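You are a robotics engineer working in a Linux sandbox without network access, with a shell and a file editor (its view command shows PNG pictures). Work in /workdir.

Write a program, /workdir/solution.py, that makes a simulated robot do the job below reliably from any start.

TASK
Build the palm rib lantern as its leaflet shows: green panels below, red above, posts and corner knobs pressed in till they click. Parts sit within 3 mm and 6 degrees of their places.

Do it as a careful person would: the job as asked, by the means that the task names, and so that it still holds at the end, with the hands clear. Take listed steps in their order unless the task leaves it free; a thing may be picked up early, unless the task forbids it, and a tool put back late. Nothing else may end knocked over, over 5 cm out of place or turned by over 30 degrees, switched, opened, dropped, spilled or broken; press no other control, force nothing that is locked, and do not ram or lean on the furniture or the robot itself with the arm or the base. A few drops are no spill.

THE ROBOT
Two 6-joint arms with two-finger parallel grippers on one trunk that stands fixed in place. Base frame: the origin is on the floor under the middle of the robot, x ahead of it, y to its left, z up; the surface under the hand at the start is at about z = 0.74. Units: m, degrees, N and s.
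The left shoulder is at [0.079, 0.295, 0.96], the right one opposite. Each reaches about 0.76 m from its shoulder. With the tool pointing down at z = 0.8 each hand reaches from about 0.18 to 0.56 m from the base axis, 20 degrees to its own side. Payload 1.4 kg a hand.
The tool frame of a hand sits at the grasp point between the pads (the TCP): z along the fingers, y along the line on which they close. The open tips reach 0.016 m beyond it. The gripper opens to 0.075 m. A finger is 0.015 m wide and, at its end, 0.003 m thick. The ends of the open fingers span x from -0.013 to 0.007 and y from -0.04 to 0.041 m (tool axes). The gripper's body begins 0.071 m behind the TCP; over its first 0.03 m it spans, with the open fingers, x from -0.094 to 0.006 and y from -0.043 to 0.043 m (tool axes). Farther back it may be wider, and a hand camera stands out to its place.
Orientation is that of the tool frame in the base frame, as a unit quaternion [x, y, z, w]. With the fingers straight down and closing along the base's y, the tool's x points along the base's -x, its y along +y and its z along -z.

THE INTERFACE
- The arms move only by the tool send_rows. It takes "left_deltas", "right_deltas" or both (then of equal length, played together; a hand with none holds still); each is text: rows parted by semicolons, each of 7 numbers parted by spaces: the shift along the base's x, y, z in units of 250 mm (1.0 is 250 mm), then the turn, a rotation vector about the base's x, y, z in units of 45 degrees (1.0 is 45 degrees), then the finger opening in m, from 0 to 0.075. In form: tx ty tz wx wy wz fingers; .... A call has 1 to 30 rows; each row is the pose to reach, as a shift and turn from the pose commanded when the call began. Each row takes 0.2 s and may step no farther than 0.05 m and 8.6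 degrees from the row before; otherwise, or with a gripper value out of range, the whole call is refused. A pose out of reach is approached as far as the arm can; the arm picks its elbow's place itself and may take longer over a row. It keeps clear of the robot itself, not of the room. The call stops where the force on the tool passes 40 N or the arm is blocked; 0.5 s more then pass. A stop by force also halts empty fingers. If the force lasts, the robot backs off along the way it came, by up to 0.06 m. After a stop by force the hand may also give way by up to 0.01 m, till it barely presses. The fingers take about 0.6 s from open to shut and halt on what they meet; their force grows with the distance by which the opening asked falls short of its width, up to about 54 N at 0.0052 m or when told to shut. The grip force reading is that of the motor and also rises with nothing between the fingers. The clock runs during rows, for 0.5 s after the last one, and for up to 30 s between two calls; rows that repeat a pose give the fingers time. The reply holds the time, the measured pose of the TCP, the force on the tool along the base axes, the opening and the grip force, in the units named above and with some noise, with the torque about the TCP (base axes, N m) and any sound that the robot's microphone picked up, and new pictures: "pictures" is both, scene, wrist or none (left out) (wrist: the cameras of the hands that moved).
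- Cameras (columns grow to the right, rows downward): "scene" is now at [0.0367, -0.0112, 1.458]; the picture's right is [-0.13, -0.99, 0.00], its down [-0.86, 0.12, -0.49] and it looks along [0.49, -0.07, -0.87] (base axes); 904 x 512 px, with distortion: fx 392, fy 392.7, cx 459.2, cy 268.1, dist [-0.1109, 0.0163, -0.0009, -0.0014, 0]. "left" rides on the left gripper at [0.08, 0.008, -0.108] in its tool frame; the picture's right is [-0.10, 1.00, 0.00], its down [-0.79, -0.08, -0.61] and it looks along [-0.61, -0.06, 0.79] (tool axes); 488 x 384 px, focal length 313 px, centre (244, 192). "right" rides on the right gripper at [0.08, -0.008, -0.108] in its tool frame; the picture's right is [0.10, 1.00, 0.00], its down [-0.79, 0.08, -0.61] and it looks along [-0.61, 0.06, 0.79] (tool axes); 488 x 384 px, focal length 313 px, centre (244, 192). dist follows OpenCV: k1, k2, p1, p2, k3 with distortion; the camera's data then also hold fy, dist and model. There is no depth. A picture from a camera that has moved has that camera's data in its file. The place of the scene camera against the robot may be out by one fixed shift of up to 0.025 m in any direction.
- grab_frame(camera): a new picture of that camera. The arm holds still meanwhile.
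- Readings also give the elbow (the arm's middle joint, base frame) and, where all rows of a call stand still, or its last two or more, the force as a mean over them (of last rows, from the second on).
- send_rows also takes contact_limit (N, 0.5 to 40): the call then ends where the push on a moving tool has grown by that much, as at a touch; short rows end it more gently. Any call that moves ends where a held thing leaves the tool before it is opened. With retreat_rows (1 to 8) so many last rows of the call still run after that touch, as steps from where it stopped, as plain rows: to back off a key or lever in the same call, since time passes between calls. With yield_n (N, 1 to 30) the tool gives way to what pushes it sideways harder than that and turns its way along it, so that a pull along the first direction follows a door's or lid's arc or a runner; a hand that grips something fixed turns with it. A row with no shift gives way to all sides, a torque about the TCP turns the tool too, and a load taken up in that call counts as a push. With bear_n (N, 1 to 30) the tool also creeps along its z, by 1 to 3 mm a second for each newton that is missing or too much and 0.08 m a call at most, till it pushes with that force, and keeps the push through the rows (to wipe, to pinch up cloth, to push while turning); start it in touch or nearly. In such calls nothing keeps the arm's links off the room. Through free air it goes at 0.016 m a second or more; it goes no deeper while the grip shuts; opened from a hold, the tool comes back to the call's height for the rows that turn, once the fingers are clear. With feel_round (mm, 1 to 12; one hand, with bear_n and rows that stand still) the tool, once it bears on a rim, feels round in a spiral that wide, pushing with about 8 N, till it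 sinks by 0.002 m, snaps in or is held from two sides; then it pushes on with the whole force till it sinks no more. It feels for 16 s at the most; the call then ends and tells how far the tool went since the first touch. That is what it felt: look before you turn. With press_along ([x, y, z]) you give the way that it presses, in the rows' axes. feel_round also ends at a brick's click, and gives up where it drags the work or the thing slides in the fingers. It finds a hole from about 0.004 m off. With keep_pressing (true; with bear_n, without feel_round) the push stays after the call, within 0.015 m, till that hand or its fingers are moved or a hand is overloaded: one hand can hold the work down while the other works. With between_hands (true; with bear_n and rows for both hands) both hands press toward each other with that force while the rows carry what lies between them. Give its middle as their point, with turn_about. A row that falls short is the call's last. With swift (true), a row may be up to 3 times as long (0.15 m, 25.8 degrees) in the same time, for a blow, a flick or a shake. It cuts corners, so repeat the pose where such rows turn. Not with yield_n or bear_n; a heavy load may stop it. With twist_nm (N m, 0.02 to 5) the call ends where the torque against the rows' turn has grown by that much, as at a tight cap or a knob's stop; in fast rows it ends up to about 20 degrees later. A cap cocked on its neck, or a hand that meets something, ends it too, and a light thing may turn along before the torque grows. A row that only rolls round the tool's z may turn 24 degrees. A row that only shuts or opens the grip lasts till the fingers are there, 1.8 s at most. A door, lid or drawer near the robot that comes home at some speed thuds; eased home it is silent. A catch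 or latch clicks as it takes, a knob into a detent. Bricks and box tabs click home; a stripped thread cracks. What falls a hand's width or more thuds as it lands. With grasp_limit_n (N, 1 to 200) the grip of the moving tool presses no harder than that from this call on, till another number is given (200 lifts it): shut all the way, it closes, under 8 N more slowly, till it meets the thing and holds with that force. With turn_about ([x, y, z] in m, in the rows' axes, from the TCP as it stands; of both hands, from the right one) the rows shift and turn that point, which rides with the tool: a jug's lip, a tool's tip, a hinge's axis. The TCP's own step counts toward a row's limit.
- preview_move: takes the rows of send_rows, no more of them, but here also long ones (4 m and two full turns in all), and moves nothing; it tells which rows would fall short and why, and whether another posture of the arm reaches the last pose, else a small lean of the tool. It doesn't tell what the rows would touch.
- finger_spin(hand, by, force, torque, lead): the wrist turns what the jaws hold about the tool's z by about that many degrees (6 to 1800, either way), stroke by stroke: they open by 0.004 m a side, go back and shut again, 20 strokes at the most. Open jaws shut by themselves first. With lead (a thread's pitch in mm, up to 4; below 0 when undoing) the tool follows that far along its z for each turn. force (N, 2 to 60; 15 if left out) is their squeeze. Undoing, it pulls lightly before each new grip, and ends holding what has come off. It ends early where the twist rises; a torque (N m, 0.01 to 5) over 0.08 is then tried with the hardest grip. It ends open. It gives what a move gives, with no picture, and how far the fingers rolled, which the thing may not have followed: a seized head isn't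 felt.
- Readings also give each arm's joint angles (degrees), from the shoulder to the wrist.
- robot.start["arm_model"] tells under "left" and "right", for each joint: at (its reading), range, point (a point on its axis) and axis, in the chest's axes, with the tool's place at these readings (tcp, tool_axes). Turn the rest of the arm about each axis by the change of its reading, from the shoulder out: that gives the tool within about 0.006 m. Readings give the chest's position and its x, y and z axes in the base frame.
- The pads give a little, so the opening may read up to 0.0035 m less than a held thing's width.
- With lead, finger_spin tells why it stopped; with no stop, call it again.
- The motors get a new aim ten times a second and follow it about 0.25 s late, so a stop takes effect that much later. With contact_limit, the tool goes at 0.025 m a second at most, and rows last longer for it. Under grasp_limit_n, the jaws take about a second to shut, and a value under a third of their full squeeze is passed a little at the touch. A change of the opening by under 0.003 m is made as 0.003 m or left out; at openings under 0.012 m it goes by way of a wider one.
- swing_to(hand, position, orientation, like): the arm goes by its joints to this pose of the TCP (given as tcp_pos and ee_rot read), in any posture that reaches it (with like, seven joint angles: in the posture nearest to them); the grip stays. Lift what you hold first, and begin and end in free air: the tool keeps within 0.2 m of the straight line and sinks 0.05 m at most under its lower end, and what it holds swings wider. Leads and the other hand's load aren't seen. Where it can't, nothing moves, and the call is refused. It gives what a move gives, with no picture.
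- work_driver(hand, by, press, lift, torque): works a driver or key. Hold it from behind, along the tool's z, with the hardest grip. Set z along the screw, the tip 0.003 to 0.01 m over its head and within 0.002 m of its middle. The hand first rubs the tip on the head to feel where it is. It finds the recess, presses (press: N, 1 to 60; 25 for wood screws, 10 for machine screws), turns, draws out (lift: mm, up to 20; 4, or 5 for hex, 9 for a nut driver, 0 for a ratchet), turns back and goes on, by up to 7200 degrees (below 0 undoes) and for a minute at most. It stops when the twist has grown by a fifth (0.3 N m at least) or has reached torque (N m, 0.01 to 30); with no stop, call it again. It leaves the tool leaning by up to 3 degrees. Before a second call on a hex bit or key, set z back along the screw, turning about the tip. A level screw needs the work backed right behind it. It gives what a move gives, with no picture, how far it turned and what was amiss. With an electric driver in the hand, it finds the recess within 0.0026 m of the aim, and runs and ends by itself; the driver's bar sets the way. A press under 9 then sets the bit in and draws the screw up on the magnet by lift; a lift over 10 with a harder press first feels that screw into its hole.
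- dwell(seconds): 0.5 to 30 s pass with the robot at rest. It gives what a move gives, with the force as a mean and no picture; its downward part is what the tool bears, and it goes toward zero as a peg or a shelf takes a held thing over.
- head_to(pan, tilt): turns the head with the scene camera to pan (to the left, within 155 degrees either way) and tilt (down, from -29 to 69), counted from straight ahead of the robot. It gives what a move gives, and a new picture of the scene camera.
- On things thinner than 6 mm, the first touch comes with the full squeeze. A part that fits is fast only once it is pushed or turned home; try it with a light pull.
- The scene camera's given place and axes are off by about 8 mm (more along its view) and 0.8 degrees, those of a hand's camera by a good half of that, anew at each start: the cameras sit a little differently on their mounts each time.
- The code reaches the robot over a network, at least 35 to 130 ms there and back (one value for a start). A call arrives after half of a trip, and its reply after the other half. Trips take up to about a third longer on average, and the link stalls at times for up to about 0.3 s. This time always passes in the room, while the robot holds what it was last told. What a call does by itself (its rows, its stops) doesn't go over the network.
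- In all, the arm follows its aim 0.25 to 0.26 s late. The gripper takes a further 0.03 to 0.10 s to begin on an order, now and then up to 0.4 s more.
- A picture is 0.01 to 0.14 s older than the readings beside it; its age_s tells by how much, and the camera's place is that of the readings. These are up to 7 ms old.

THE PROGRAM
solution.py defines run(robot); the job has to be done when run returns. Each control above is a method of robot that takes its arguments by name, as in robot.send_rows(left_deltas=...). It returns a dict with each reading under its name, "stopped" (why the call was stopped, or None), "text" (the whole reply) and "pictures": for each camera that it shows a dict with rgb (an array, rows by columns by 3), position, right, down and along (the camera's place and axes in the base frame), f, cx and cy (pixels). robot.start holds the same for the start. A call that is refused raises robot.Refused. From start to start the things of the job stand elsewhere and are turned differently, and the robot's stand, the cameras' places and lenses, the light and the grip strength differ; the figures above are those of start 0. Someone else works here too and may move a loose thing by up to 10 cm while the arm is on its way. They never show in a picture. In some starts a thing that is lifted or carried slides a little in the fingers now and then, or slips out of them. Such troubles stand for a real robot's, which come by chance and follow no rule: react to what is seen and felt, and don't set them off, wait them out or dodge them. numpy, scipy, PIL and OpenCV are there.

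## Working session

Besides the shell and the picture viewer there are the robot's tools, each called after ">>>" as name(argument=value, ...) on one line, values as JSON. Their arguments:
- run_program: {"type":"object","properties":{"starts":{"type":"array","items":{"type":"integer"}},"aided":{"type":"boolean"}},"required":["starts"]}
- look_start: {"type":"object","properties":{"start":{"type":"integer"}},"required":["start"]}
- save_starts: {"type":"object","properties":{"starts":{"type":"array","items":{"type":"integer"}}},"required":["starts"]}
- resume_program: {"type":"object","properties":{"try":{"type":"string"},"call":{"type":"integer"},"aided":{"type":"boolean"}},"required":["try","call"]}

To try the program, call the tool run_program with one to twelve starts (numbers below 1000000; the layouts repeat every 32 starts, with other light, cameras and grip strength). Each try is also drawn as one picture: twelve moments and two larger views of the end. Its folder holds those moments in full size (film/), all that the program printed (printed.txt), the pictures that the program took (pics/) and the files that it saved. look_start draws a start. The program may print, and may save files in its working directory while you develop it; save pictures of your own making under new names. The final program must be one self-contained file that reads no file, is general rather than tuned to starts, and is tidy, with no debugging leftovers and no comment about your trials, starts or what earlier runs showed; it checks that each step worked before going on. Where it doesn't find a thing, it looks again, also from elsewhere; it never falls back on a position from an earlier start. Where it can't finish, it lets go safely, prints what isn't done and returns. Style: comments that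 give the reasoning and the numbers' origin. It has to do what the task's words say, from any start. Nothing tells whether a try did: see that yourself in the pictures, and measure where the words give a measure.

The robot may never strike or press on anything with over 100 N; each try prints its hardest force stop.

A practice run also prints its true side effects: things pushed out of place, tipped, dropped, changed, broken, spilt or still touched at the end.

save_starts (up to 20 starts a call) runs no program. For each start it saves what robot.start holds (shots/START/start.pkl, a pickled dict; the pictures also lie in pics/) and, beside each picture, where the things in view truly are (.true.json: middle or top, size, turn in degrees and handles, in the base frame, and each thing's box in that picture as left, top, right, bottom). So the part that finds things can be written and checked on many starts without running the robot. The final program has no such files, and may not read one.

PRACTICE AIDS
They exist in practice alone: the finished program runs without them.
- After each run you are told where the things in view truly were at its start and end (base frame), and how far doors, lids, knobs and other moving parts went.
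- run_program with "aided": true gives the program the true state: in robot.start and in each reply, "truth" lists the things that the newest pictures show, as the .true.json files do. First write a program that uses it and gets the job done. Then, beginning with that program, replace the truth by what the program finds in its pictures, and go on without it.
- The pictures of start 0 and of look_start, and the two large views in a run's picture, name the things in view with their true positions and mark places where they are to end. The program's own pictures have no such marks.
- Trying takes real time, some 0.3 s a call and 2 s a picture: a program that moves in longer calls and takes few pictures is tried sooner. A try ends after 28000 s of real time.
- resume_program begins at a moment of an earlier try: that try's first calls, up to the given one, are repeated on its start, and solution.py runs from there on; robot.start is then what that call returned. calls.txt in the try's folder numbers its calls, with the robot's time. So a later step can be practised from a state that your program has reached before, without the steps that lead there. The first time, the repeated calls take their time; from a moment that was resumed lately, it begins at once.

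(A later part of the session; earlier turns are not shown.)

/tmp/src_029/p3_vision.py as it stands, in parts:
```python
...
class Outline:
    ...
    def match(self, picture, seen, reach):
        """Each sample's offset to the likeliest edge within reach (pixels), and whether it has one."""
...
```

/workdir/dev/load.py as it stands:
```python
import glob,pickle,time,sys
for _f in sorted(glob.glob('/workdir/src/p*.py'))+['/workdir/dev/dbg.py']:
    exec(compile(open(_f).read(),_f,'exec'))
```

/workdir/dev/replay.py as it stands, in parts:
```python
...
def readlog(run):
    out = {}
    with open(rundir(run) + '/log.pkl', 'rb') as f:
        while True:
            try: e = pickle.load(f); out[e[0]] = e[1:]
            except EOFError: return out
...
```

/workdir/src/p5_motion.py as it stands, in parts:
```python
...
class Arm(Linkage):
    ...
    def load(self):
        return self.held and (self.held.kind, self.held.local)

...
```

View /workdir/runs/030_start22/film.png

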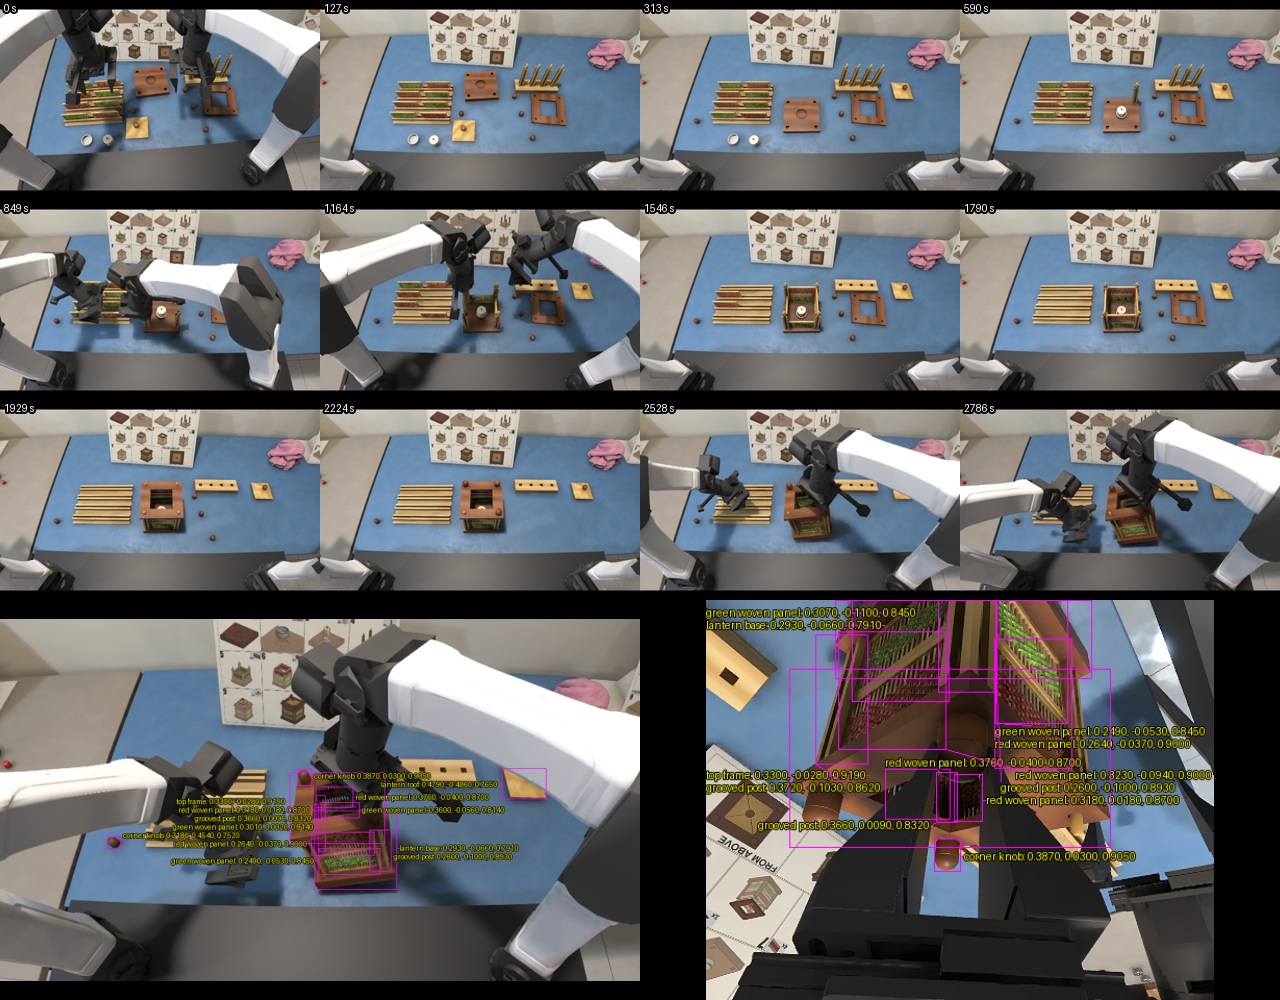

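```bash
cd /workdir; sed -n '232,292p' runs/030_start22/dev.txt | cut -c1-230; echo ------18; sed -n '66,135p' runs/030_start18/dev.txt | cut -c1-230
```

```text
  look #597 left right | base [None, 1.0] [ 0.   0.2 -0.   0.1 -0.  -0. ] | red panel [0.95, 0.69] [-0.   0.1 -0.1 -0.2  0.4  0.4]
   done, off seat [ 0.05  0.06 -0.02 -0.22  0.25  0.38]
== #603 t=1790 real=1645 wait=1552 cpu=53 top frame right cost 1.0 pitch 5 drop 0 from 387,-296 to 349,0
  look #605 right | top frame [0.99] [0.2 0.4 0.3 0.  0.  0.1]
  look #607 right | top frame [0.99] [ 0.3 -0.3  0.3  0.   0.  -0. ]
  look #609 right | top frame [1.0] [ 0.4 -0.1  0.1 -0.1  0.  -0.1]
   #614 send_rows {'stopped': 'stopped in row 4 (right hand): the held thing left the tool; the commanded pose is now the measured one'}
Trouble: the fingers stand 0 mm apart, so do not hold the top frame.
== #617 t=1822 real=1670 wait=1573 cpu=55 top frame right cost 1.1 pitch 5 drop 0 from 384,-322 to 349,0
  look #619 right | top frame [0.99] [0.3 0.7 0.2 0.1 0.1 0.1]
  look #621 right | top frame [1.0] [-0.1  0.1  0.2  0.  -0.  -0. ]
  look #623 right | top frame [0.98] [ 0.1  0.1 -0.  -0.   0.   0. ]
  look #630 right left | top frame [0.95, 0.89] [ 0.1 -0.2 -0.  -0.1  0.1  0.2] | base [None, None] None
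  look #634 right left | top frame [0.99, 0.92] [ 0.1 -0.  -0.1  0.  -0.   0. ] | base [None, None] None
     lower #640 to 18.0 push 0.0 circle 0 -> [ 0.57  0.68 17.93  0.09  0.03 -0.  ] F [-2.2, -3.8, -2.8] op 34.3 gf 52.7
     lower #641 to 8.0 push 0.0 circle 0 -> [-0.26  0.27  8.56  0.08  0.19 -0.01] F [-1.4, -1.4, -1.8] op 34.3 gf 52.8
     lower #642 to 0.0 push 0.0 circle 0 -> [ 0.04  0.46  0.86 -0.    0.11 -0.09] F [-2.5, -3.4, -1.8] op 34.3 gf 52.9
     lower #643 to 0.0 push 2.5 circle 0 -> [ 0.56  0.68 -0.27 -0.16 -0.05 -0.08] F [-1.2, -3.0, -1.0] op 34.3 gf 52.1
  look #647 right left | base [None, None] None | top frame [0.88, 0.92] [-0.1  0.3 -0.2 -0.   0.1 -0.2]
   done, off seat [ 0.1   0.15 -0.29 -0.08 -0.05 -0.1 ]
== #652 t=1929 real=1769 wait=1670 cpu=58 knob right cost 0.1 pitch 15 drop 0 from 446,-149 to 408,-56
  look #654 right | knob [0.94] [ 0.1  0.3  0.1  0.  -0.   0. ]
  look #656 right | knob [0.91] [ 0.  -0.1  0.1  0.1  0.1 -0. ]
  look #658 right | knob [0.94] [-0.1  0.5  0.1  0.   0.1  0. ]
  look #664 right left | knob [0.75, 1.0] [-0.3 -0.   0.3 -0.1  0.9 -0. ] | base [None, None] None
  look #668 right left | knob [0.9, 1.0] [ 0.  -0.  -0.1  0.   1.  -0. ] | base [None, None] None
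     lower #674 to 8.0 push 0.0 circle 0 -> [-0.1  -0.9   8.71  0.28 -0.19  0.01] F [0.3, 0.5, 0.8] op 19.8 gf 53.3
     lower #675 to 0.0 push 0.0 circle 0 -> [ 0.04 -0.79  1.59  0.32  0.04  0.12] F [-2.4, -1.8, -0.9] op 19.8 gf 53.0
     lower #676 to 0.0 push 2.5 circle 0 -> [-0.19  0.33  1.25  0.18 -0.03  0.11] F [-1.2, -0.3, 1.4] op 19.8 gf 52.9
   #678 send_rows {'heard': 'snap'}
  look #682 right left | base [None, None] None | knob [0.96, 0.99] [ 0.3  0.8  0.  -0.   0.1  0.2]
   done, off seat [ 0.26  0.05  0.04 -0.06  0.09 -0.01]
== #686 t=2027 real=1885 wait=1785 cpu=59 knob right cost 0.4 pitch 20 drop 0 from 359,-172 to 406,59
  look #688 right | knob [0.97] [-0.2  0.5  0.2  0.  -0.  -0. ]
  look #690 right | knob [0.88] [ 0.1 -0.4 -0.  -0.   0.2  0. ]
  look #692 right | knob [0.95] [-0.   0.1 -0.  -0.1  0.  -0. ]
  look #698 right left | knob [0.96, 1.0] [-0.  -0.1  0.3 -0.5  0.2 -0.1] | base [None, None] None
  look #702 right left | knob [0.86, 1.0] [ 0.  -0.1 -0.2 -0.3  0.5 -0. ] | base [None, None] None
     lower #708 to 8.0 push 0.0 circle 0 -> [-0.24  0.09  8.82  0.07  0.32 -0.1 ] F [-0.6, -1.4, -1.7] op 19.5 gf 53.1
     lower #709 to 0.0 push 0.0 circle 0 -> [ 0.07  0.11  1.32  0.06 -0.19  0.39] F [-1.3, -1.7, -1.0] op 19.5 gf 53.1
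     lower #710 to 0.0 push 2.5 circle 0 -> [-0.25  0.15  0.83  0.04  0.28  0.15] F [-3.1, -2.6, 0.6] op 19.5 gf 52.5
   #712 send_rows {'heard': 'snap'}
  look #716 right left | base [None, None] None | knob [0.98, 1.0] [-0.4  0.4 -0.2 -0.3  0.5  0.2]
   done, off seat [ 0.18  0.1   0.15 -0.21  0.25  0.07]
== #720 t=2124 real=2001 wait=1900 cpu=61 knob right cost 0.2 pitch 10 drop 0 from 251,-210 to 292,-58
  look #722 right | knob [0.93] [-0.3  0.4  0.2 -0.  -0.  -0.1]
  look #724 right | knob [0.98] [ 0.4  0.2  0.2 -0.  -0.  -0. ]
  look #726 right | knob [0.97] [ 0.3 -0.2  0.  -0.1  0.  -0.1]
  look #732 right left | knob [0.85, 1.0] [-0.4 -0.9  0.5 -2.9  1.2 -0. ] | base [0.83, None] [ 0.4 -0.4  0.  -0.  -0.1 -0.1]
  look #736 right left | knob [0.76, 1.0] [-0.  -0.1 -0.3 -1.6  0.8  0. ] | base [0.69, None, 0.7, None] [ 0.2 -0.3  0.2  0.   0.  -0.2]
     lower #742 to 8.0 push 0.0 circle 0 -> [-0.17 -0.97  8.36 -0.14  0.1   0.25] F [0.3, 0.6, -0.4] op 19.5 gf 52.8
     lower #743 to 0.0 push 0.0 circle 0 -> [-0.39 -0.17  2.08  0.03  0.06  0.31] F [-1.7, -2.9, 0.4] op 19.5 gf 53.0
     lower #744 to 0.0 push 2.5 circle 0 -> [ 0.15 -0.71  1.91  0.18 -0.08  0.05] F [-0.9, 0.9, 3.6] op 19.5 gf 52.5
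   #746 send_rows {'heard': 'snap'}
  look #750 right left | base [0.72, None, 0.84, None, 0.67, None, 0.82, None] [ 4.3  0.1 -0.3 -0.1  0.1  0.1] | knob [0.05, 1.0, 0.22, 0.89, 0.38, 0.99, 0.78, 0.89] [ 0.3  0.1  0.5 -2.  -1.2  0.3]
Trouble: the knob sits 4 mm off its seat.
== #757 t=2224 real=2113 wait=2010 cpu=63 knob right cost 0.1 pitch 15 drop 0 from 292,-57 to 297,-57
  look #759 right | knob [None] None
  look #761 right | knob [0.89] [-0.6 -1.   0.  -2.9  1.2 -0.3]
  look #763 right | knob [0.84] [ 0.8 -0.6  0.2 -0.3 -0.  -0.7]
  look #770 right left | knob [0.62, 0.28, 0.73, 0.36, 0.72, 0.33, 0.68, 0.33] [-0.8 -1.3  0.1 -0.5  0.4  0. ] | base [0.08, None, 0.79, None, 0.11, None, 0.47, None] False
------18
   #185 send_rows {'heard': 'snap'}
  look #189 right left | base [1.0, 0.96] [-0.7  0.1  0.  -0.   0.1  0.1] | post [0.95, 0.93] [-0.7  0.2 -0.4  0.   0.2  0.2]
   done, off seat [-0.06  0.02 -0.33  0.02  0.08  0.09]
== #194 t=536 real=498 wait=427 cpu=32 post right cost 0.2 pitch 10 drop 0 from 455,-328 to 285,-77
  look #196 right | post [0.98] [-0.5 -0.2  0.1 -0.   0.1  0.2]
  look #198 right | post [0.99] [-0.   0.   0.2  0.   0.1  0.1]
  look #200 right | post [0.94] [ 0.4  0.3  0.2  0.  -0.1  0.1]
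  look #207 right left | post [0.64, 0.83, 0.97, 0.98, 0.62, 0.83, 0.84, 0.61] [ 1.1 -0.5 -0.5 -0.2 -0.3  0.2] | base [1.0, 0.96, 1.0, 0.96] [-1.4  0.7  0.   0.1  0.2  0. ]
  look #217 right left | post [0.65, 0.85, 0.73, 0.42] [ 1.2 -1.3  0.8 -0.6 -0.8 -0.3] | base [0.99, 0.94] [-2.2  1.1 -0.8 -0.   0.3  0.1]
   #224 send_rows {'stopped': 'stopped in row 26 (right hand): the force on the tool passed its limit at 52 N (the readings are from after the stop); the commanded pose is now the measured one'}
     lower #224 to 10.0 push 0.0 circle 0 -> [14.01 -0.31 30.56  0.97 -2.55 -0.1 ] F [0.3, 0.8, 1.3] op 17.3 gf 50.6
     lower #225 to 10.0 push 2.0 circle 2 -> [12.23  1.65 29.88  0.24 -2.71  0.39] F [0.4, -2.4, 16.4] op 17.3 gf 50.9
The post hangs 30 mm over its seat.
  look #227 right left | post [0.68, 0.87, 0.99, 0.98, 0.68, 0.87, 0.89, 0.96] [ -0.1   0.6 -13.2   0.2   0.6   0. ] | base [0.99, 0.96, 0.99, 0.96] [-1.1  1.9  0.2 -0.   0.1 -0.1]
  look #237 right left | post [0.89, 0.95] [ 0.1  0.4  0.1  0.2 -0.1 -0. ] | base [0.99, 0.98] [ 0.7 -0.1  0.4 -0.1  0.   0. ]
     lower #243 to 10.0 push 0.0 circle 0 -> [ 0.91  1.65 16.85  0.49 -0.4   0.35] F [0.2, 0.2, 4.8] op 17.3 gf 51.1
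     lower #244 to 10.0 push 2.0 circle 2 -> [ 0.36  1.98 16.75  0.51 -0.28  0.13] F [0.2, -0.9, 4.8] op 17.3 gf 50.7
The post hangs 17 mm over its seat.
  look #246 right left | post [0.89, 0.91] [-0.2  0.3  0.1  0.1  0.2  0. ] | base [0.99, 0.98] [ 0.3 -0.3  0.1 -0.1 -0.   0. ]
  look #249 right left | post [0.89, 0.95] [ 0.1  0.1 -0.1  0.  -0.1 -0. ] | base [1.0, 0.98] [-0.  -0.6 -0.1 -0.1  0.1 -0.2]
     lower #255 to 10.0 push 0.0 circle 0 -> [-0.36 -0.51 11.07 -0.03 -0.12 -0.04] F [1.5, 1.3, -1.1] op 17.3 gf 50.6
     lower #256 to 0.0 push 0.0 circle 0 -> [-0.26 -0.24  3.18 -0.16 -0.01  0.06] F [1.7, 0.8, 2.7] op 17.3 gf 50.9
     lower #257 to 0.0 push 2.5 circle 0 -> [-0.33 -0.63  2.71 -0.06 -0.02  0.19] F [-0.8, -1.7, 3.5] op 17.3 gf 51.2
The post hangs 3 mm over its seat.
  look #259 right left | post [0.89, 0.96] [ 0.3  0.2 -0.1  0.1 -0.1  0. ] | base [0.99, 0.98] [ 0.1 -0.7 -0.  -0.1 -0.  -0. ]
  look #261 right left | post [0.89, 0.96] [-0.  0. -0.  0.  0. -0.] | base [1.0, 0.98] [-0. -0.  0. -0.  0.  0.]
     lower #266 to 10.0 push 0.0 circle 0 -> [ 0.59  1.42 16.41  0.37 -0.34  0.18] F [0.6, 1.2, 4.4] op 17.3 gf 51.2
     lower #267 to 10.0 push 2.0 circle 2 -> [-0.4  -0.91  7.14 -0.08  0.22  0.01] F [0.2, -0.7, -0.6] op 17.3 gf 50.7
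     lower #268 to 0.0 push 0.0 circle 0 -> [-0.51  0.44  3.1   0.   -0.12  0.37] F [2.0, 1.0, 2.6] op 17.3 gf 51.4
     lower #269 to 0.0 push 2.5 circle 0 -> [-0.4  -0.03  2.73  0.03 -0.11  0.03] F [-0.7, -1.8, 3.6] op 17.3 gf 50.2
The post hangs 3 mm over its seat.
Trouble: the post does not go into its seat.
== #275 t=799 real=825 wait=750 cpu=36 post right cost 0.1 pitch 9 drop 0 from 284,-72 to 284,41
  look #280 right left | post [0.8, 0.93] [ 0.  -0.  -0.4 -0.   0.1 -0. ] | base [0.97, 0.99] [ 0.1 -0.2  0.5  0.  -0.2 -0.1]
  look #283 right left | post [0.76, 0.94] [-0.1 -0.1  0.2 -0.  -0.1 -0.1] | base [1.0, 0.97] [ 0.6 -0.8  0.2 -0.1 -0.1 -0.2]
     lower #289 to 10.0 push 0.0 circle 0 -> [ 0.8  -0.83 15.82 -0.13 -0.51 -0.15] F [1.6, 0.3, 2.5] op 17.3 gf 51.0
     lower #290 to 10.0 push 2.0 circle 2 -> [ 1.28  0.14 15.92 -0.31 -0.51  0.16] F [-1.3, -1.9, 2.4] op 17.3 gf 50.9
The post hangs 16 mm over its seat.
  look #292 right left | post [0.78, 0.91] [-0.1 -0.   0.2 -0.   0.  -0. ] | base [1.0, 1.0] [ 0.4 -0.3  0.2 -0.1 -0.1 -0.1]
  look #295 right left | post [0.78, 0.95] [ 0.2  0.  -0.4  0.   0.   0. ] | base [1.0, 0.95] [ 0.5 -0.7  0.2 -0.1 -0.1 -0.2]
     lower #298 to 10.0 push 0.0 circle 0 -> [ 0.14 -0.19 15.8  -0.21 -0.44  0.03] F [0.1, -0.4, 1.8] op 17.3 gf 50.9
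     lower #299 to 10.0 push 2.0 circle 2 -> [ 1.14  1.04 15.67  0.03 -0.35  0.05] F [-1.4, -3.3, 3.1] op 17.3 gf 51.1
The post hangs 16 mm over its seat.
  look #301 right left | post [0.89, 0.94] [ 0.5  0.1 -1.1  0.  -0.6 -0. ] | base [1.0, 0.99] [ 0.2 -0.3  0.  -0.  -0.1 -0.1]
  look #304 right left | post [0.91, 0.94] [ 0.   0.   0.   0.  -0.  -0.1] | base [1.0, 1.0] [ 1.1 -0.8  0.2 -0.1 -0.1 -0.1]
     lower #308 to 10.0 push 0.0 circle 0 -> [ 2.41 -1.48 14.68 -0.15 -0.57 -0.13] F [1.4, 1.9, 2.8] op 17.3 gf 51.3
     lower #309 to 10.0 push 2.0 circle 2 -> [ 2.72 -0.64 14.56 -0.25 -0.49  0.1 ] F [-1.6, -1.9, 3.3] op 17.3 gf 51.1
The post hangs 15 mm over its seat.
  look #311 right left | post [0.91, 0.94] [ 0.  -0.  -0.1 -0.   0.   0. ] | base [1.0, 0.99] [ 0.5 -0.8  0.  -0.1 -0.1 -0.2]
  look #314 right left | post [0.92, 1.0] [-0.1  0.   0.1  0.  -0.   0. ] | base [1.0, 0.96] [ 0.6 -0.3  0.2 -0.  -0.1  0. ]
     lower #318 to 10.0 push 0.0 circle 0 -> [ 1.67 -0.21 14.88 -0.25 -0.49 -0.03] F [1.1, 1.6, 1.5] op 17.3 gf 51.2
     lower #319 to 10.0 push 2.0 circle 2 -> [ 2.22  0.89 14.6  -0.03 -0.56  0.23] F [0.0, -0.4, 3.3] op 17.3 gf 50.6
The post hangs 15 mm over its seat.
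Trouble: the post does not go into its seat.
== #324 t=956 real=990 wait=913 cpu=39 post right cost 0.1 pitch 9 drop 0 from 282,41 to 284,41
  look #327 right left | post [0.92, 0.9] [ 0.1  0.1  0.3  0.  -0.1  0.1] | base [1.0, 1.0] [-0.2 -0.   0.1 -0.  -0.1 -0. ]
  look #330 right left | post [0.92, 0.9] [-0.1 -0.  -0.2 -0.   0.1  0. ] | base [1.0, 1.0] [ 0.7 -0.4  0.2 -0.  -0.2 -0.1]
     lower #336 to 10.0 push 0.0 circle 0 -> [-0.91 -0.74  8.72 -0.19  0.02 -0.06] F [0.9, 0.3, -0.4] op 17.3 gf 51.2
     lower #337 to 0.0 push 0.0 circle 0 -> [-1.64 -1.83  1.02 -0.21  0.18  0.1 ] F [-0.2, 0.1, 1.7] op 17.3 gf 50.8
     lower #338 to 0.0 push 2.5 circle 0 -> [-0.47 -0.42  1.2  -0.17  0.19 -0.22] F [-0.8, -2.3, 2.0] op 17.3 gf 50.8
   #342 send_rows {'heard': 'snap'}
  look #346 right left | base [1.0, 1.0] [ 1.  -0.7  0.3 -0.1 -0.2 -0.1] | post [0.97, 0.86] [-0.5 -1.5 -0.7 -0.3  0.  -0.5]
   done, off seat [ 0.   -0.4  -0.65 -0.05 -0.08 -0.33]
== #351 t=1038 real=1072 wait=994 cpu=40 post right cost 0.2 pitch 10 drop 0 from 455,-378 to 284,-73
  look #353 right | post [0.97] [ 0.1 -0.3  0.1  0.   0.2  0.1]
  look #355 right | post [0.97] [ 0.   0.3  0.1  0.1 -0.   0.1]
  look #357 right | post [0.96] [ 0.2 -0.3 -0.1 -0.  -0.  -0. ]
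  look #363 right left | post [0.97, 0.94] [-0.4  0.2  0.2  0.2  0.1 -0.4] | base [0.97, 0.96] [ 0.7 -0.4  0.3 -0.  -0.1 -0. ]
  look #366 right left | post [0.98, 1.0] [ 0.1 -0.1 -0.1 -0.   0.  -0. ] | base [0.99, 0.96] [ 0.  -0.5 -0.1 -0.1  0.1 -0.1]
     lower #371 to 10.0 push 0.0 circle 0 -> [-0.62 -1.81 15.11 -0.18 -0.16  0.04] F [-1.6, -2.6, 2.5] op 17.3 gf 50.7
```

```bash
cd /workdir; echo ------25; sed -n '100,212p' runs/030_start25/dev.txt | cut -c1-230; echo ---24; sed -n '30,46p' runs/030_start24/dev.txt | cut -c1-230
```

```text
------25
   done, off seat [ 0.49 -0.22 -0.98  0.04  0.25 -0.01]
== #273 t=756 real=706 wait=622 cpu=45 post right cost 0.2 pitch 10 drop 0 from 488,-293 to 306,-57
  look #275 right | post [0.99] [ 0.   0.2 -0.   0.1  0.1 -0.1]
  look #277 right | post [0.99] [ 0.1  0.8 -0.6  0.1  0.1 -0. ]
  look #279 right | post [0.96] [ 0.4  0.5 -0.3  0.1  0.1 -0.1]
  look #285 right left | post [0.8, 0.79, 0.96, 0.88, 0.8, 0.8] [-2.9 -0.2 -2.1 -0.1  1.4  0.3] | base [0.97, 0.93, 0.96, 0.93] [ 0.8 -0.2  0.  -0.  -0.1 -0.1]
  look #295 right left | post [0.76, 0.79, 0.9, 0.91, 0.71, 0.8, 0.94, 0.93] [ 3.9  0.2 -8.   0.2 -2.5 -0.4] | base [1.0, 0.99, 1.0, 0.99] [ 0.3  0.8 -0.   0.  -0.  -0. ]
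     lower #304 to 10.0 push 0.0 circle 0 -> [ 1.44  0.55 15.93 -0.01 -0.47  0.02] F [-0.3, 0.0, 4.3] op 17.3 gf 54.9
     lower #305 to 10.0 push 2.0 circle 2 -> [ 1.78  1.14 15.81 -0.1  -0.54  0.01] F [1.2, 0.8, 6.9] op 17.3 gf 55.3
The post hangs 16 mm over its seat.
  look #307 right left | post [0.94, 0.91] [-0.1 -0.  -0.7 -0.  -0.  -0. ] | base [0.99, 1.0] [-0.6  0.   0.1 -0.1  0.   0.1]
  look #309 right left | post [0.95, 0.93] [-0.  -0.  -0.  -0.   0.   0.1] | base [0.99, 1.0] [-0.  -0.1  0.1 -0.   0.   0. ]
     lower #315 to 10.0 push 0.0 circle 0 -> [ 1.51 -0.59 15.19 -0.1  -0.46 -0.27] F [0.1, 0.2, 3.6] op 17.3 gf 55.0
     lower #316 to 10.0 push 2.0 circle 2 -> [ 2.01  0.83 15.18 -0.14 -0.62  0.21] F [-0.1, -0.6, 4.3] op 17.3 gf 54.6
The post hangs 15 mm over its seat.
  look #318 right left | post [0.93, 0.9] [ 0.1 -0.   0.2 -0.  -0.1 -0.2] | base [0.99, 1.0] [ 0.3 -0.2  0.1 -0.1 -0.1 -0.1]
  look #321 right left | post [0.95, 0.94] [ 0.1  0.  -0.2  0.   0.  -0. ] | base [0.99, 1.0] [ 0.   0.1  0.3  0.  -0.  -0.1]
     lower #324 to 10.0 push 0.0 circle 0 -> [-0.88 -0.64  9.49 -0.01  0.14  0.1 ] F [-0.4, 0.0, -0.4] op 17.3 gf 55.2
     lower #325 to 0.0 push 0.0 circle 0 -> [-0.28  0.23  1.35 -0.09  0.07 -0.06] F [-2.2, -2.3, 0.1] op 17.3 gf 55.4
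     lower #326 to 0.0 push 2.5 circle 0 -> [-0.56  0.13  1.1  -0.    0.16 -0.14] F [-1.8, -2.0, 2.5] op 17.3 gf 55.5
   #328 send_rows {'heard': 'snap'}
  look #332 right left | base [0.99, 1.0] [ 0.6 -0.6  0.  -0.  -0.2 -0.2] | post [0.97, 0.91] [-0.9 -0.5 -0.2 -0.2  0.1 -0. ]
   done, off seat [-0.52 -0.13 -0.05 -0.03  0.1   0.16]
== #338 t=942 real=919 wait=831 cpu=50 green panel left cost 2.9 pitch 25 drop 8 from 436,234 to 424,0
  look #340 left | green panel [0.99] [ 1.4 -0.5  0.4  0.1 -0.1 -0.2]
  look #342 left | green panel [0.98] [ 1.  -0.3  0.4  0.1 -0.1  0. ]
  look #344 left | green panel [0.87] [ 0.8 -0.4  0.2 -0.1 -0.2  0. ]
  look #350 left right | green panel [0.94, 0.65, 0.81, 0.71] [-1.5 -0.4 -0.5 -0.1  0.7 -0.2] | base [0.95, 0.99] [-0.6  0.4  0.1  0.1  0.1 -0. ]
  look #354 left right | green panel [0.95, 0.68] [ 0.1  0.  -0.1  0.  -0.1  0. ] | base [0.96, 0.99] [-0.3  0.4 -0.   0.2  0.   0.1]
     lower #357 to 140.0 push 0.0 circle 0 -> [  0.01  -0.34 140.8    0.02   0.1    0.05] F [-0.6, -0.1, 0.8] op 4.9 gf 55.1
     lower #358 to 130.0 push 0.0 circle 0 -> [  0.51   0.73 129.66   0.28  -0.12   0.15] F [-2.4, 1.1, -1.4] op 4.9 gf 55.0
     lower #359 to 120.0 push 0.0 circle 0 -> [ -0.91   1.02 121.91  -0.1   -0.12  -0.09] F [-4.0, 3.1, -2.7] op 4.9 gf 55.5
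     lower #360 to 110.0 push 0.0 circle 0 -> [  0.99   0.38 109.61  -0.01  -0.21  -0.03] F [-1.7, 1.4, -0.8] op 4.9 gf 55.1
     lower #361 to 80.0 push 0.0 circle 0 -> [-0.39  0.59 80.25  0.01  0.28  0.06] F [0.2, -0.2, 0.5] op 4.9 gf 55.4
     lower #362 to 45.0 push 0.0 circle 0 -> [ 0.24 -0.18 45.54 -0.1   0.2  -0.08] F [0.4, -0.6, 0.3] op 4.9 gf 55.1
     lower #363 to 8.0 push 0.0 circle 0 -> [-0.6   0.81  7.25 -0.09 -0.19 -0.42] F [2.1, -0.1, 0.9] op 4.9 gf 55.0
  look #367 left right | base [1.0, 1.0] [ 0.3  0.3  0.2  0.1 -0.  -0.2] | green panel [None, 0.71, None, 0.65] [-0.1 -0.9  0.  -1.2 -0.2 -0.6]
   done, off seat [-0.23 -0.6  -0.16 -1.24 -0.13 -0.4 ]
== #372 t=1042 real=1000 wait=910 cpu=52 green panel left cost 1.3 pitch 20 drop 8 from 386,236 to 366,58
  look #374 left | green panel [0.99] [ 0.5 -0.2  0.4  0.4 -0.1 -0.1]
  look #376 left | green panel [0.95] [ 0.6 -0.2  0.2  0.2 -0.1 -0. ]
  look #378 left | green panel [0.97] [ 0.2  0.3 -0.   0.1 -0.   0.1]
  look #384 left right | green panel [0.85, 0.76] [-2.2 -0.2 -2.1 -0.1  0.4  0.1] | base [1.0, 1.0] [ 0.3  0.3  0.   0.  -0.  -0. ]
  look #387 left right | green panel [0.91, 0.61, 0.87, 0.62] [ 0.1 -0.1 -0.2 -0.1 -0.2  0. ] | base [1.0, 0.97] [-0.5 -0.1 -0.2  0.1  0.  -0.2]
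     lower #393 to 140.0 push 0.0 circle 0 -> [  0.37  -0.53 139.52   0.02  -0.04  -0.23] F [2.2, -1.6, 0.2] op 4.9 gf 54.7
     lower #394 to 130.0 push 0.0 circle 0 -> [ -0.13  -1.03 129.92  -0.03   0.06   0.13] F [-0.6, 1.8, -1.1] op 4.9 gf 54.6
     lower #395 to 120.0 push 0.0 circle 0 -> [  0.59  -0.33 120.12  -0.04   0.17   0.14] F [-0.5, -0.4, -0.5] op 4.9 gf 54.4
     lower #396 to 110.0 push 0.0 circle 0 -> [  0.05  -0.64 110.04  -0.04  -0.28   0.13] F [-0.4, -0.2, -0.3] op 4.9 gf 54.9
     lower #397 to 80.0 push 0.0 circle 0 -> [ 0.03 -0.46 79.98  0.13  0.17 -0.13] F [-1.7, 0.9, 0.1] op 4.9 gf 55.1
     lower #398 to 45.0 push 0.0 circle 0 -> [-1.05 -0.14 45.43  0.08  0.16  0.23] F [-1.4, 0.9, -0.4] op 4.9 gf 54.8
     lower #399 to 8.0 push 0.0 circle 0 -> [ 0.34  0.07  8.16 -0.19  0.16  0.04] F [-2.0, 2.5, 0.5] op 4.9 gf 54.9
  look #403 left right | base [0.99, None, 0.99, None] [ 0.4  0.1 -0.2  0.1 -0.1 -0.1] | green panel [None, 0.36, None, 0.88, None, 0.68, None, 0.83] [-1.4  2.2 -1.   6.9 -0.5  1.8]
Trouble: the green panel sits 3 mm off its seat.
== #410 t=1163 real=1103 wait=1010 cpu=55 green panel left cost 2.4 pitch 25 drop 8 from 367,56 to 366,58
  look #412 left | green panel [0.68, 0.7] [ 0.1 -1.  -0.3 -0.6  0.3 -0.5]
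  look #414 left | green panel [0.59, 0.73] [-0.2 -0.5 -0.2 -0.1  0.  -0. ]
  look #416 left | green panel [0.34, 0.43, 0.56, 0.52] [ 0.  -0.  -0.2 -0.1  0.1 -0. ]
  look #425 left right | green panel [0.71, 0.27, 0.47, 0.21, 0.69, 0.25, 0.58, 0.27] [-0.2 -4.6 -0.2 -2.8  0.2 -4.1] | base [0.0, 0.0, 0.0, None, 0.0, 0.0, 0.13, None] False
Trouble: the base is not where it was.
  lost: ['base']
  look #437 right
  look #439 right
  look #441 right
  look #443 right
   #444 send_rows {'heard': 'thud'}
  look #445 right
== #445 t=1246 real=1222 wait=1111 cpu=73 green panel left cost 0.4 pitch 26 drop 0 from 346,85 to 337,97
  look #449 left right | green panel [0.15, 0.6, 0.37, 0.59] [ 1.2  0.   2.1  0.  -0.7  0.2] | base [None, 0.97] [ 0.3  0.6 -0.1  0.1 -0.1 -0. ]
  look #453 left right | green panel [0.3, 0.52, 0.67, 0.41] [ 0. -0. -0. -0.  0. -0.] | base [1.0, 0.96] [-0.   0.9 -0.2  0.1  0.   0.1]
     lower #457 to 140.0 push 0.0 circle 0 -> [  1.58  -0.61 139.39  -0.16  -0.22  -0.2 ] F [-0.6, 0.8, -0.5] op 4.9 gf 54.6
     lower #458 to 130.0 push 0.0 circle 0 -> [  0.99   0.61 130.07   0.08  -0.1   -0.13] F [-0.3, -0.2, -1.7] op 4.9 gf 55.0
     lower #459 to 120.0 push 0.0 circle 0 -> [  0.53   0.18 119.66  -0.25  -0.23  -0.05] F [-0.3, 0.1, -0.6] op 4.9 gf 54.8
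     lower #460 to 110.0 push 0.0 circle 0 -> [  0.03   0.38 118.49   0.38   0.38  -0.19] F [-1.6, 1.9, 4.6] op 4.9 gf 54.8
     lower #461 to 110.0 push 2.0 circle 2 -> [ -0.3    0.68 117.51   0.39   0.71  -0.07] F [-3.8, 4.2, 5.3] op 4.9 gf 55.1
The green panel hangs 118 mm over its seat.
  look #463 left right | green panel [0.3, 0.51, 0.4, 0.65] [ 0.1 -0.   0.1 -0.   0.  -0. ] | base [None, 0.96] [-0.3 -0.1 -0.2  0.1 -0.  -0.1]
  look #465 left right | green panel [0.29, 0.49, 0.41, 0.66] [ 0. -0.  0. -0.  0. -0.] | base [None, 0.96] [-0.1 -0.1  0.   0.   0.  -0.1]
     lower #468 to 140.0 push 0.0 circle 0 -> [  0.57  -0.05 140.37  -0.19   0.07  -0.08] F [-2.5, 2.8, -2.3] op 4.9 gf 54.7
     lower #469 to 130.0 push 0.0 circle 0 -> [  0.98  -0.14 130.43  -0.18  -0.19  -0.1 ] F [-0.6, 1.3, -1.2] op 4.9 gf 55.1
     lower #470 to 120.0 push 0.0 circle 0 -> [ -0.39  -0.48 119.46  -0.51   0.14   0.1 ] F [0.4, -0.4, -0.7] op 4.9 gf 54.7
     lower #471 to 110.0 push 0.0 circle 0 -> [ -0.08  -0.   117.65   0.19   0.43  -0.3 ] F [-0.5, 0.7, 3.9] op 4.9 gf 54.7
     lower #472 to 110.0 push 2.0 circle 2 -> [ -0.56  -0.6  117.26   0.1    0.42  -0.16] F [0.6, -1.0, 5.7] op 4.9 gf 55.8
The green panel hangs 117 mm over its seat.
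  look #474 left right | green panel [0.3, 0.52, 0.36, 0.68] [ 0.1 -0.   0.  -0.   0.  -0. ] | base [1.0, 0.96] [ 0.3  0.3 -0.2  0.  -0.1  0. ]
  look #476 left right | green panel [0.26, 0.48, 0.41, 0.69] [ 0. -0.  0. -0.  0. -0.] | base [None, 0.96] [-0.  -0.   0.   0.   0.  -0.1]
     lower #479 to 140.0 push 0.0 circle 0 -> [  0.71   0.55 140.18   0.12  -0.02  -0.15] F [0.0, 0.1, -1.4] op 4.9 gf 55.0
     lower #480 to 130.0 push 0.0 circle 0 -> [  1.2   -0.53 129.97  -0.15  -0.15   0.14] F [-0.4, -1.1, -1.5] op 4.9 gf 55.0
     lower #481 to 120.0 push 0.0 circle 0 -> [  0.62  -0.08 119.96  -0.08  -0.04   0.01] F [-1.0, 0.2, 0.0] op 4.9 gf 54.7
     lower #482 to 110.0 push 0.0 circle 0 -> [  0.13  -0.31 117.61   0.21   0.67  -0.05] F [-2.9, 1.6, 2.9] op 4.9 gf 55.2
     lower #483 to 110.0 push 2.0 circle 2 -> [ -0.14  -0.93 116.7   -0.     0.43  -0.  ] F [0.5, -0.4, 6.0] op 4.9 gf 55.2
The green panel hangs 117 mm over its seat.
  look #485 left right | green panel [0.22, 0.46, 0.29, 0.67] [ 0. -0.  0. -0.  0. -0.] | base [None, 0.96] [ 0.2  0.7 -0.2  0.1 -0.  -0.1]
  look #487 left right | green panel [0.22, 0.47, 0.37, 0.68] [ 0. -0.  0. -0.  0. -0.] | base [None, 0.96] [ 0.  -0.1  0.  -0.  -0.  -0. ]
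     lower #490 to 140.0 push 0.0 circle 0 -> [  0.76   0.13 139.49  -0.11  -0.27  -0.15] F [0.0, 0.3, -0.5] op 4.9 gf 54.7
     lower #491 to 130.0 push 0.0 circle 0 -> [  0.38   0.13 129.88   0.01  -0.14  -0.05] F [0.4, -1.3, -1.2] op 4.9 gf 55.4
     lower #492 to 120.0 push 0.0 circle 0 -> [  1.42  -0.62 118.88  -0.24  -0.15  -0.11] F [-0.5, 1.3, -0.5] op 4.9 gf 55.1
     lower #493 to 110.0 push 0.0 circle 0 -> [  1.28  -0.5  116.69   0.09   0.2   -0.07] F [0.3, 0.7, 3.8] op 4.9 gf 55.3
     lower #494 to 110.0 push 2.0 circle 2 -> [  0.24  -0.86 116.43  -0.04   0.55  -0.03] F [0.0, 1.2, 5.5] op 4.9 gf 54.6
The green panel hangs 116 mm over its seat.
Trouble: the green panel does not go into its seat.
== #498 t=1416 real=1407 wait=1291 cpu=78 green panel left cost 0.6 pitch 26 drop 8 from 337,98 to 338,97
  look #501 left right | green panel [0.23, 0.74, 0.43, 0.74] [ 3.7  1.6  0.9  1.4 -4.5  3.2] | base [None, None] None
  look #505 left right | green panel [0.59, 0.62, 0.82, 0.62, 0.68, 0.66, 0.68, 0.32] [ 0.8  2.6  0.6  1.8 -0.8  0.3] | base [None, None, None, None] None
     lower #513 to 140.0 push 0.0 circle 0 -> [  0.53   0.2  139.72   0.07   0.04   0.15] F [-1.6, 3.1, -1.3] op 4.9 gf 55.5
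     lower #514 to 130.0 push 0.0 circle 0 -> [  0.02  -0.82 129.71  -0.12   0.02   0.33] F [-0.7, 0.0, 0.6] op 4.9 gf 55.1
     lower #515 to 120.0 push 0.0 circle 0 -> [  0.56   0.71 121.39   0.11   0.03  -0.1 ] F [0.9, -0.6, -0.1] op 4.9 gf 55.3
     lower #516 to 110.0 push 0.0 circle 0 -> [  0.31  -0.63 109.79  -0.12   0.02  -0.03] F [0.5, -0.4, 0.8] op 4.9 gf 55.3
     lower #517 to 80.0 push 0.0 circle 0 -> [ 1.42 -0.35 79.96  0.07  0.01 -0.2 ] F [1.9, -1.6, 2.5] op 4.9 gf 54.8
     lower #518 to 45.0 push 0.0 circle 0 -> [ 1.3  -1.49 44.83 -0.26 -0.11 -0.11] F [-0.8, -0.5, -0.3] op 4.9 gf 54.7
     lower #519 to 8.0 push 0.0 circle 0 -> [ 0.75 -1.06  8.4  -0.1  -0.01  0.08] F [0.4, 0.2, -0.9] op 4.9 gf 54.8
  look #523 left right | base [0.95, None] [-0.5  1.  -0.5 -0.  -0.   0.3] | green panel [None, 0.6, None, 0.6] [ 0.6 -1.  -1.3  0.1 -0.3  0.1]
   done, off seat [-0.22 -0.01 -0.74  0.05 -0.28 -0.2 ]
== #527 t=1505 real=1488 wait=1370 cpu=81 green panel left cost 1.6 pitch 25 drop 8 from 339,365 to 333,-17
---24
  look #78 left | base [1.0] [ 0.7  0.9 -0.3  0.1  0.1  0.5]
   done, off seat [10.96  5.34 -0.02  0.01  0.    1.61]
== #81 t=226 real=211 wait=158 cpu=21 cup left cost 0.1 pitch 10 drop 0 from 290,316 to 350,35
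  look #83 left | cup [1.0] [-0.7 -0.1  0.2 -0.   0.2  0. ]
  look #85 left | cup [0.89] [-0.1 -0.2  0.1 -0.   0.1  0.1]
  look #87 left | cup [0.94] [ 0.2  0.2 -0.1  0.   0.1  0. ]
   #90 send_rows {'stopped': 'stopped in row 10 (left hand): the held thing left the tool; the commanded pose is now the measured one'}
Trouble: the fingers stand 29 mm apart, so do not hold the cup.
== #95 t=253 real=229 wait=174 cpu=23 cup left cost 0.2 pitch 10 drop 0 from 285,322 to 350,35
  look #97 left | cup [1.0] [-0.2 -0.1  0.2  0.   0.2  0.2]
  look #99 left | cup [0.92] [ 0.   0.5 -0.   0.1  0.1  0.2]
  look #101 left | cup [0.95] [ 0.4  0.3 -0.1  0.1  0.1  0.1]
  look #107 left right | cup [0.86, 0.91] [-0.6  0.2 -2.2 -0.3  0.  -0.1] | base [1.0, 1.0] [ 0.2  0.4 -0.   0.1  0.1  0. ]
  look #110 left right | cup [0.92, 0.76] [ 0.2 -0.1 -0.2 -0.  -0.2 -0.1] | base [1.0, 1.0] [ 0.  -0.4  0.3 -0.   0.1  0.1]
     lower #115 to 3.0 push 0.0 circle 0 -> [-0.18  0.31  3.91 -0.    0.06  0.1 ] F [-0.5, 1.2, -0.2] op 43.3 gf 8.1
     lower #116 to 0.0 push 0.0 circle 0 -> [ 0.26 -0.55  1.39 -0.09  0.06 -0.37] F [-0.6, 0.7, 1.1] op 43.3 gf 8.2
     lower #117 to 0.0 push 2.5 circle 0 -> [ 0.28 -0.27  1.03  0.02  0.17 -0.  ] F [0.7, -1.3, 1.7] op 43.3 gf 8.3
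```

```bash
cd /workdir; python3 - <<'E'
import re,glob
import numpy as np
for f in sorted(glob.glob('runs/029_start*/dev.txt')+glob.glob('runs/030_start*/dev.txt')):
    out=[];k=0;n=0
    for l in open(f):
        if l.startswith('=='): k=0;n+=1
        if 'left the tool' in l: out.append('%d:SLIP'%n)
        m=re.match(r'  look #(\d+) (left right|right left) \| ([a-z ]+) (\[[^]]*\]) \[([^]]*)\]',l)
        if m and m.group(3)!='base' and k<2:
            v=np.array(m.group(5).split(),float); k+=1
            if np.linalg.norm(v[:3])>2.5 or np.linalg.norm(v[3:5])>2: out.append('%d%s:%s(%.0f,%.0f,%.0f|%.0f,%.0f)'%(n,'ab'[k-1],m.group(3)[:4],*v[:5]))
    print(f.split('/')[1],*out)
E
export OMP_NUM_THREADS=1 OPENBLAS_NUM_THREADS=1; cat > /tmp/c.py <<'E'
exec(open('/workdir/dev/replay.py').read())
log=readlog('030_start31')
for n in (14,15,16):
    o=log[n][2]; print(n,log[n][0],o.get('right_joint angles'))
print(log[16][2]['text'][:900])
print(log[16][1]['right_deltas'][:400])
st=pickle.load(open('/workdir/shots/0/start.pkl','rb')); print([ (j['range']) for j in st['arm_model']['right']['joints']] if 'joints' in st['arm_model']['right'] else st['arm_model']['right'])
log=readlog('030_start26')
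for n in (113,114,115,116,117): print(n,log[n][0],log[n][2].get('left_joint angles'),log[n][2].get('left_tcp_pos'))
print(log[115][2]['text'])
E
python3 /tmp/c.py; grep "==" runs/030_start26/dev.txt
```

```text
029_start12 10a:gree(-2,-0,-2|-0,0) 18b:top (0,0,-5|0,-1)
029_start13 22a:knob(-0,-0,1|-2,1) 22b:knob(-0,-0,-0|-2,1) 24a:knob(-0,-0,0|-2,2) 24b:knob(-0,-0,0|-2,2)
029_start14
029_start15 11a:gree(-2,-1,-2|-0,0) 12a:gree(5,-0,3|-0,-0) 17a:top (0,-0,-4|1,0) 21b:knob(-0,-0,0|-0,3) 23:SLIP 23:SLIP
029_start17 16a:red (8,-2,0|-1,-5) 20a:knob(-0,-0,0|-0,2)
029_start2
030_start18 14a:red (-3,-0,-1|-0,0) 18b:top (0,-0,-5|-0,-0)
030_start19 22a:knob(-0,0,1|0,3)
030_start20
030_start21
030_start22 18:SLIP 22a:knob(-0,-1,0|-3,1)
030_start23 8a:post(2,-0,-2|-0,-1) 10a:gree(-2,-0,-2|-0,0) 20a:knob(-0,0,0|-0,3)
030_start24 3:SLIP 21a:knob(-0,-0,0|-0,3)
030_start25 9a:post(-3,-0,-2|-0,1) 9b:post(4,0,-8|0,-2) 11a:gree(-2,-0,-2|-0,0) 12a:gree(-0,-5,-0|-3,0) 14a:gree(4,2,1|1,-4) 14b:gree(1,3,1|2,-1) 16a:gree(2,0,-2|0,-1) 20a:red (3,0,-1|0,-2)
030_start26
030_start27
030_start30 10a:gree(-2,-0,-2|-0,0)
030_start31
14 send_rows [-11.8, 29.1, 0.0, 86.4, 80.8, 80.9, -15.0]
15 grab_frame None
16 send_rows [-11.6, 28.3, 0.0, 80.8, 87.5, 80.9, -14.9]
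t: 54.8
left_tcp_pos: [0.171, 0.4893, 1.0366]
left_ee_rot: [-0.498, 0.863, 0.043, 0.079]
left_wrist_force: [0.6, 1.0, 0.6]
left_torque: [-0.01, -0.02, -0.01]
left_opening: 0.0749
left_finger_force: 0.1
left_joint angles: [-59.7, -9.8, 0.0, 99.6, 79.9, 89.9, 0.3]
left_elbow: [0.0472, 0.2778, 1.2199]
right_tcp_pos: [0.344, -0.3429, 0.9515]
right_ee_rot: [-0.018, 0.986, 0.109, -0.122]
right_wrist_force: [-1.3, -0.2, -0.9]
right_torque: [-0.02, -0.03, 0.0]
right_opening: 0.0749
right_finger_force: 0.2
right_joint angles: [-11.6, 28.3, 0.0, 80.8, 87.5, 80.9, -14.9]
right_elbow: [0.2019, -0.3289, 1.193]
right hand out of reach, approached as far as the arm can: row 3 (row 3: joint 4 at its end (1 is at the shoulder); short by 0.008 m and 0.0 degrees)
right joints allow a turn about the tool's z of: [140.0, -100.0]
chest position: [0.0, -0.0, 0.96]
chest axes: [[1.0, 0.0, 0.0], [0.0, 1.0, 0.0],
0.002829 0.000598 0.043746 -0.003132 -0.001489 0.000212 0.074900; 0.003770 0.002438 0.118564 -0.008440 -0.004043 0.000558 0.074900; 0.002032 0.003995 0.162792 -0.011558 -0.005559 0.000754 0.074900; 0.002032 0.003995 0.162792 -0.011558 -0.005559 0.000754 0.074900; 0.013745 0.014998 0.161701 -0.011710 -0.016777 0.033706 0.074900; 0.035138 0.036019 0.159784 -0.011822 -0.037307 0.094379 0.074900; 0.06
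{'at': [34.02, 20.84, 0.0, 83.8, 75.11, 89.8, 33.86], 'range': [[-148.0, 173.0], [-88.0, 118.0], [0.0, 0.0], [2.0, 175.0], [-88.0, 88.0], [2.0, 178.0], [-118.0, 118.0]], 'point': [[0.06, -0.3, -0.0409], [0.0766, -0.2888, 0.0], [0.0766, -0.2888, 0.0], [0.1544, -0.2362, 0.2467], [0.3635, -0.0951, 0.2429], [0.3965, -0.0729, 0.169], [0.3638, -0.0948, 0.1336]], 'axis': [[0.0, 0.0, 1.0], [-0.5595, 0.8288, 0.0], [0.0, 0.0, 0.0], [-0.5595, 0.8288, 0.0], [-0.5595, 0.8288, 0.0], [-0.8288, -0.5595, -0.0043], [0.0016, 0.0053, -1.0]], 'slides': [False, False, False, False, False, False, False], 'tcp': [0.32, -0.0942, 0.0025], 'tool_axes': [[-1.0, -0.0028, -0.0016], [-0.0028, 1.0, 0.0053], [0.0016, 0.0053, -1.0]]}
113 send_rows [-26.2, -14.1, 0.0, 145.6, 47.8, 97.3, 63.1] [0.2131, 0.3554, 0.8545]
114 grab_frame None None
115 send_rows [-27.0, -8.1, 0.0, 150.1, 36.9, 97.3, 62.4] [0.2156, 0.3593, 0.821]
116 grab_frame None None
117 send_rows [-26.9, -8.1, 0.0, 150.1, 36.8, 97.3, 62.4] [0.2157, 0.3593, 0.821]
t: 320.1
left_tcp_pos: [0.2156, 0.3593, 0.821]
left_ee_rot: [-0.702, 0.709, 0.057, 0.029]
left_wrist_force: [1.1, -1.2, 2.4]
left_torque: [-0.06, 0.01, -0.01]
left_opening: 0.0668
left_finger_force: 0.0
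left_joint angles: [-27.0, -8.1, 0.0, 150.1, 36.9, 97.3, 62.4]
left_elbow: [0.0452, 0.2919, 1.2211]
left hand out of reach, approached as far as the arm can: row 4 (row 4: the arm would meet the robot's body; short by 0.007 m and 0.0 degrees)
right_tcp_pos: [0.1819, -0.5018, 1.0357]
right_ee_rot: [0.458, 0.88, -0.068, 0.103]
right_wrist_force: [0.9, -0.2, -0.3]
right_torque: [0.0, -0.02, -0.02]
right_opening: 0.0287
right_finger_force: 0.0
right_joint angles: [-57.8, -9.9, 0.0, 100.1, 75.7, 90.7, -2.9]
right_elbow: [0.0461, -0.2781, 1.2202]
left joints allow a turn about the tool's z of: [50.0, 0.0]
chest position: [-0.0, 0.0002, 0.9601]
chest axes: [[1.0, 0.0, 0.0], [0.0, 1.0, 0.0], [0.0, 0.0, 1.0]]
head pan, tilt: [0.0, 62.1]
== #42 t=135 real=139 wait=79 cpu=21 knob right cost 0.0 pitch 10 drop 0 from 284,131 to 400,-399
== #70 t=216 real=212 wait=152 cpu=22 knob right cost 0.0 pitch 10 drop 0 from 322,-21 to 380,-480
== #96 t=286 real=268 wait=206 cpu=24 base left cost 0.2 pitch 10 drop 0 from 404,101 to 340,45
== #112 t=315 real=289 wait=226 cpu=25 cup left cost 1.1 pitch 10 drop 0 from 223,381 to 347,54
== #124 t=329 real=299 wait=234 cpu=26 cup left cost 1.0 pitch 10 drop 0 from 223,380 to 346,54
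== #136 t=342 real=308 wait=243 cpu=26 cup left cost 1.0 pitch 10 drop 0 from 223,380 to 346,54
== #148 t=356 real=317 wait=251 cpu=27 cup left cost 1.0 pitch 10 drop 0 from 223,380 to 347,54
== #161 t=370 real=327 wait=260 cpu=27 cup left cost 0.9 pitch 10 drop 0 from 223,380 to 347,54
== #173 t=383 real=336 wait=269 cpu=28 cup left cost 0.9 pitch 10 drop 0 from 223,380 to 347,54
```

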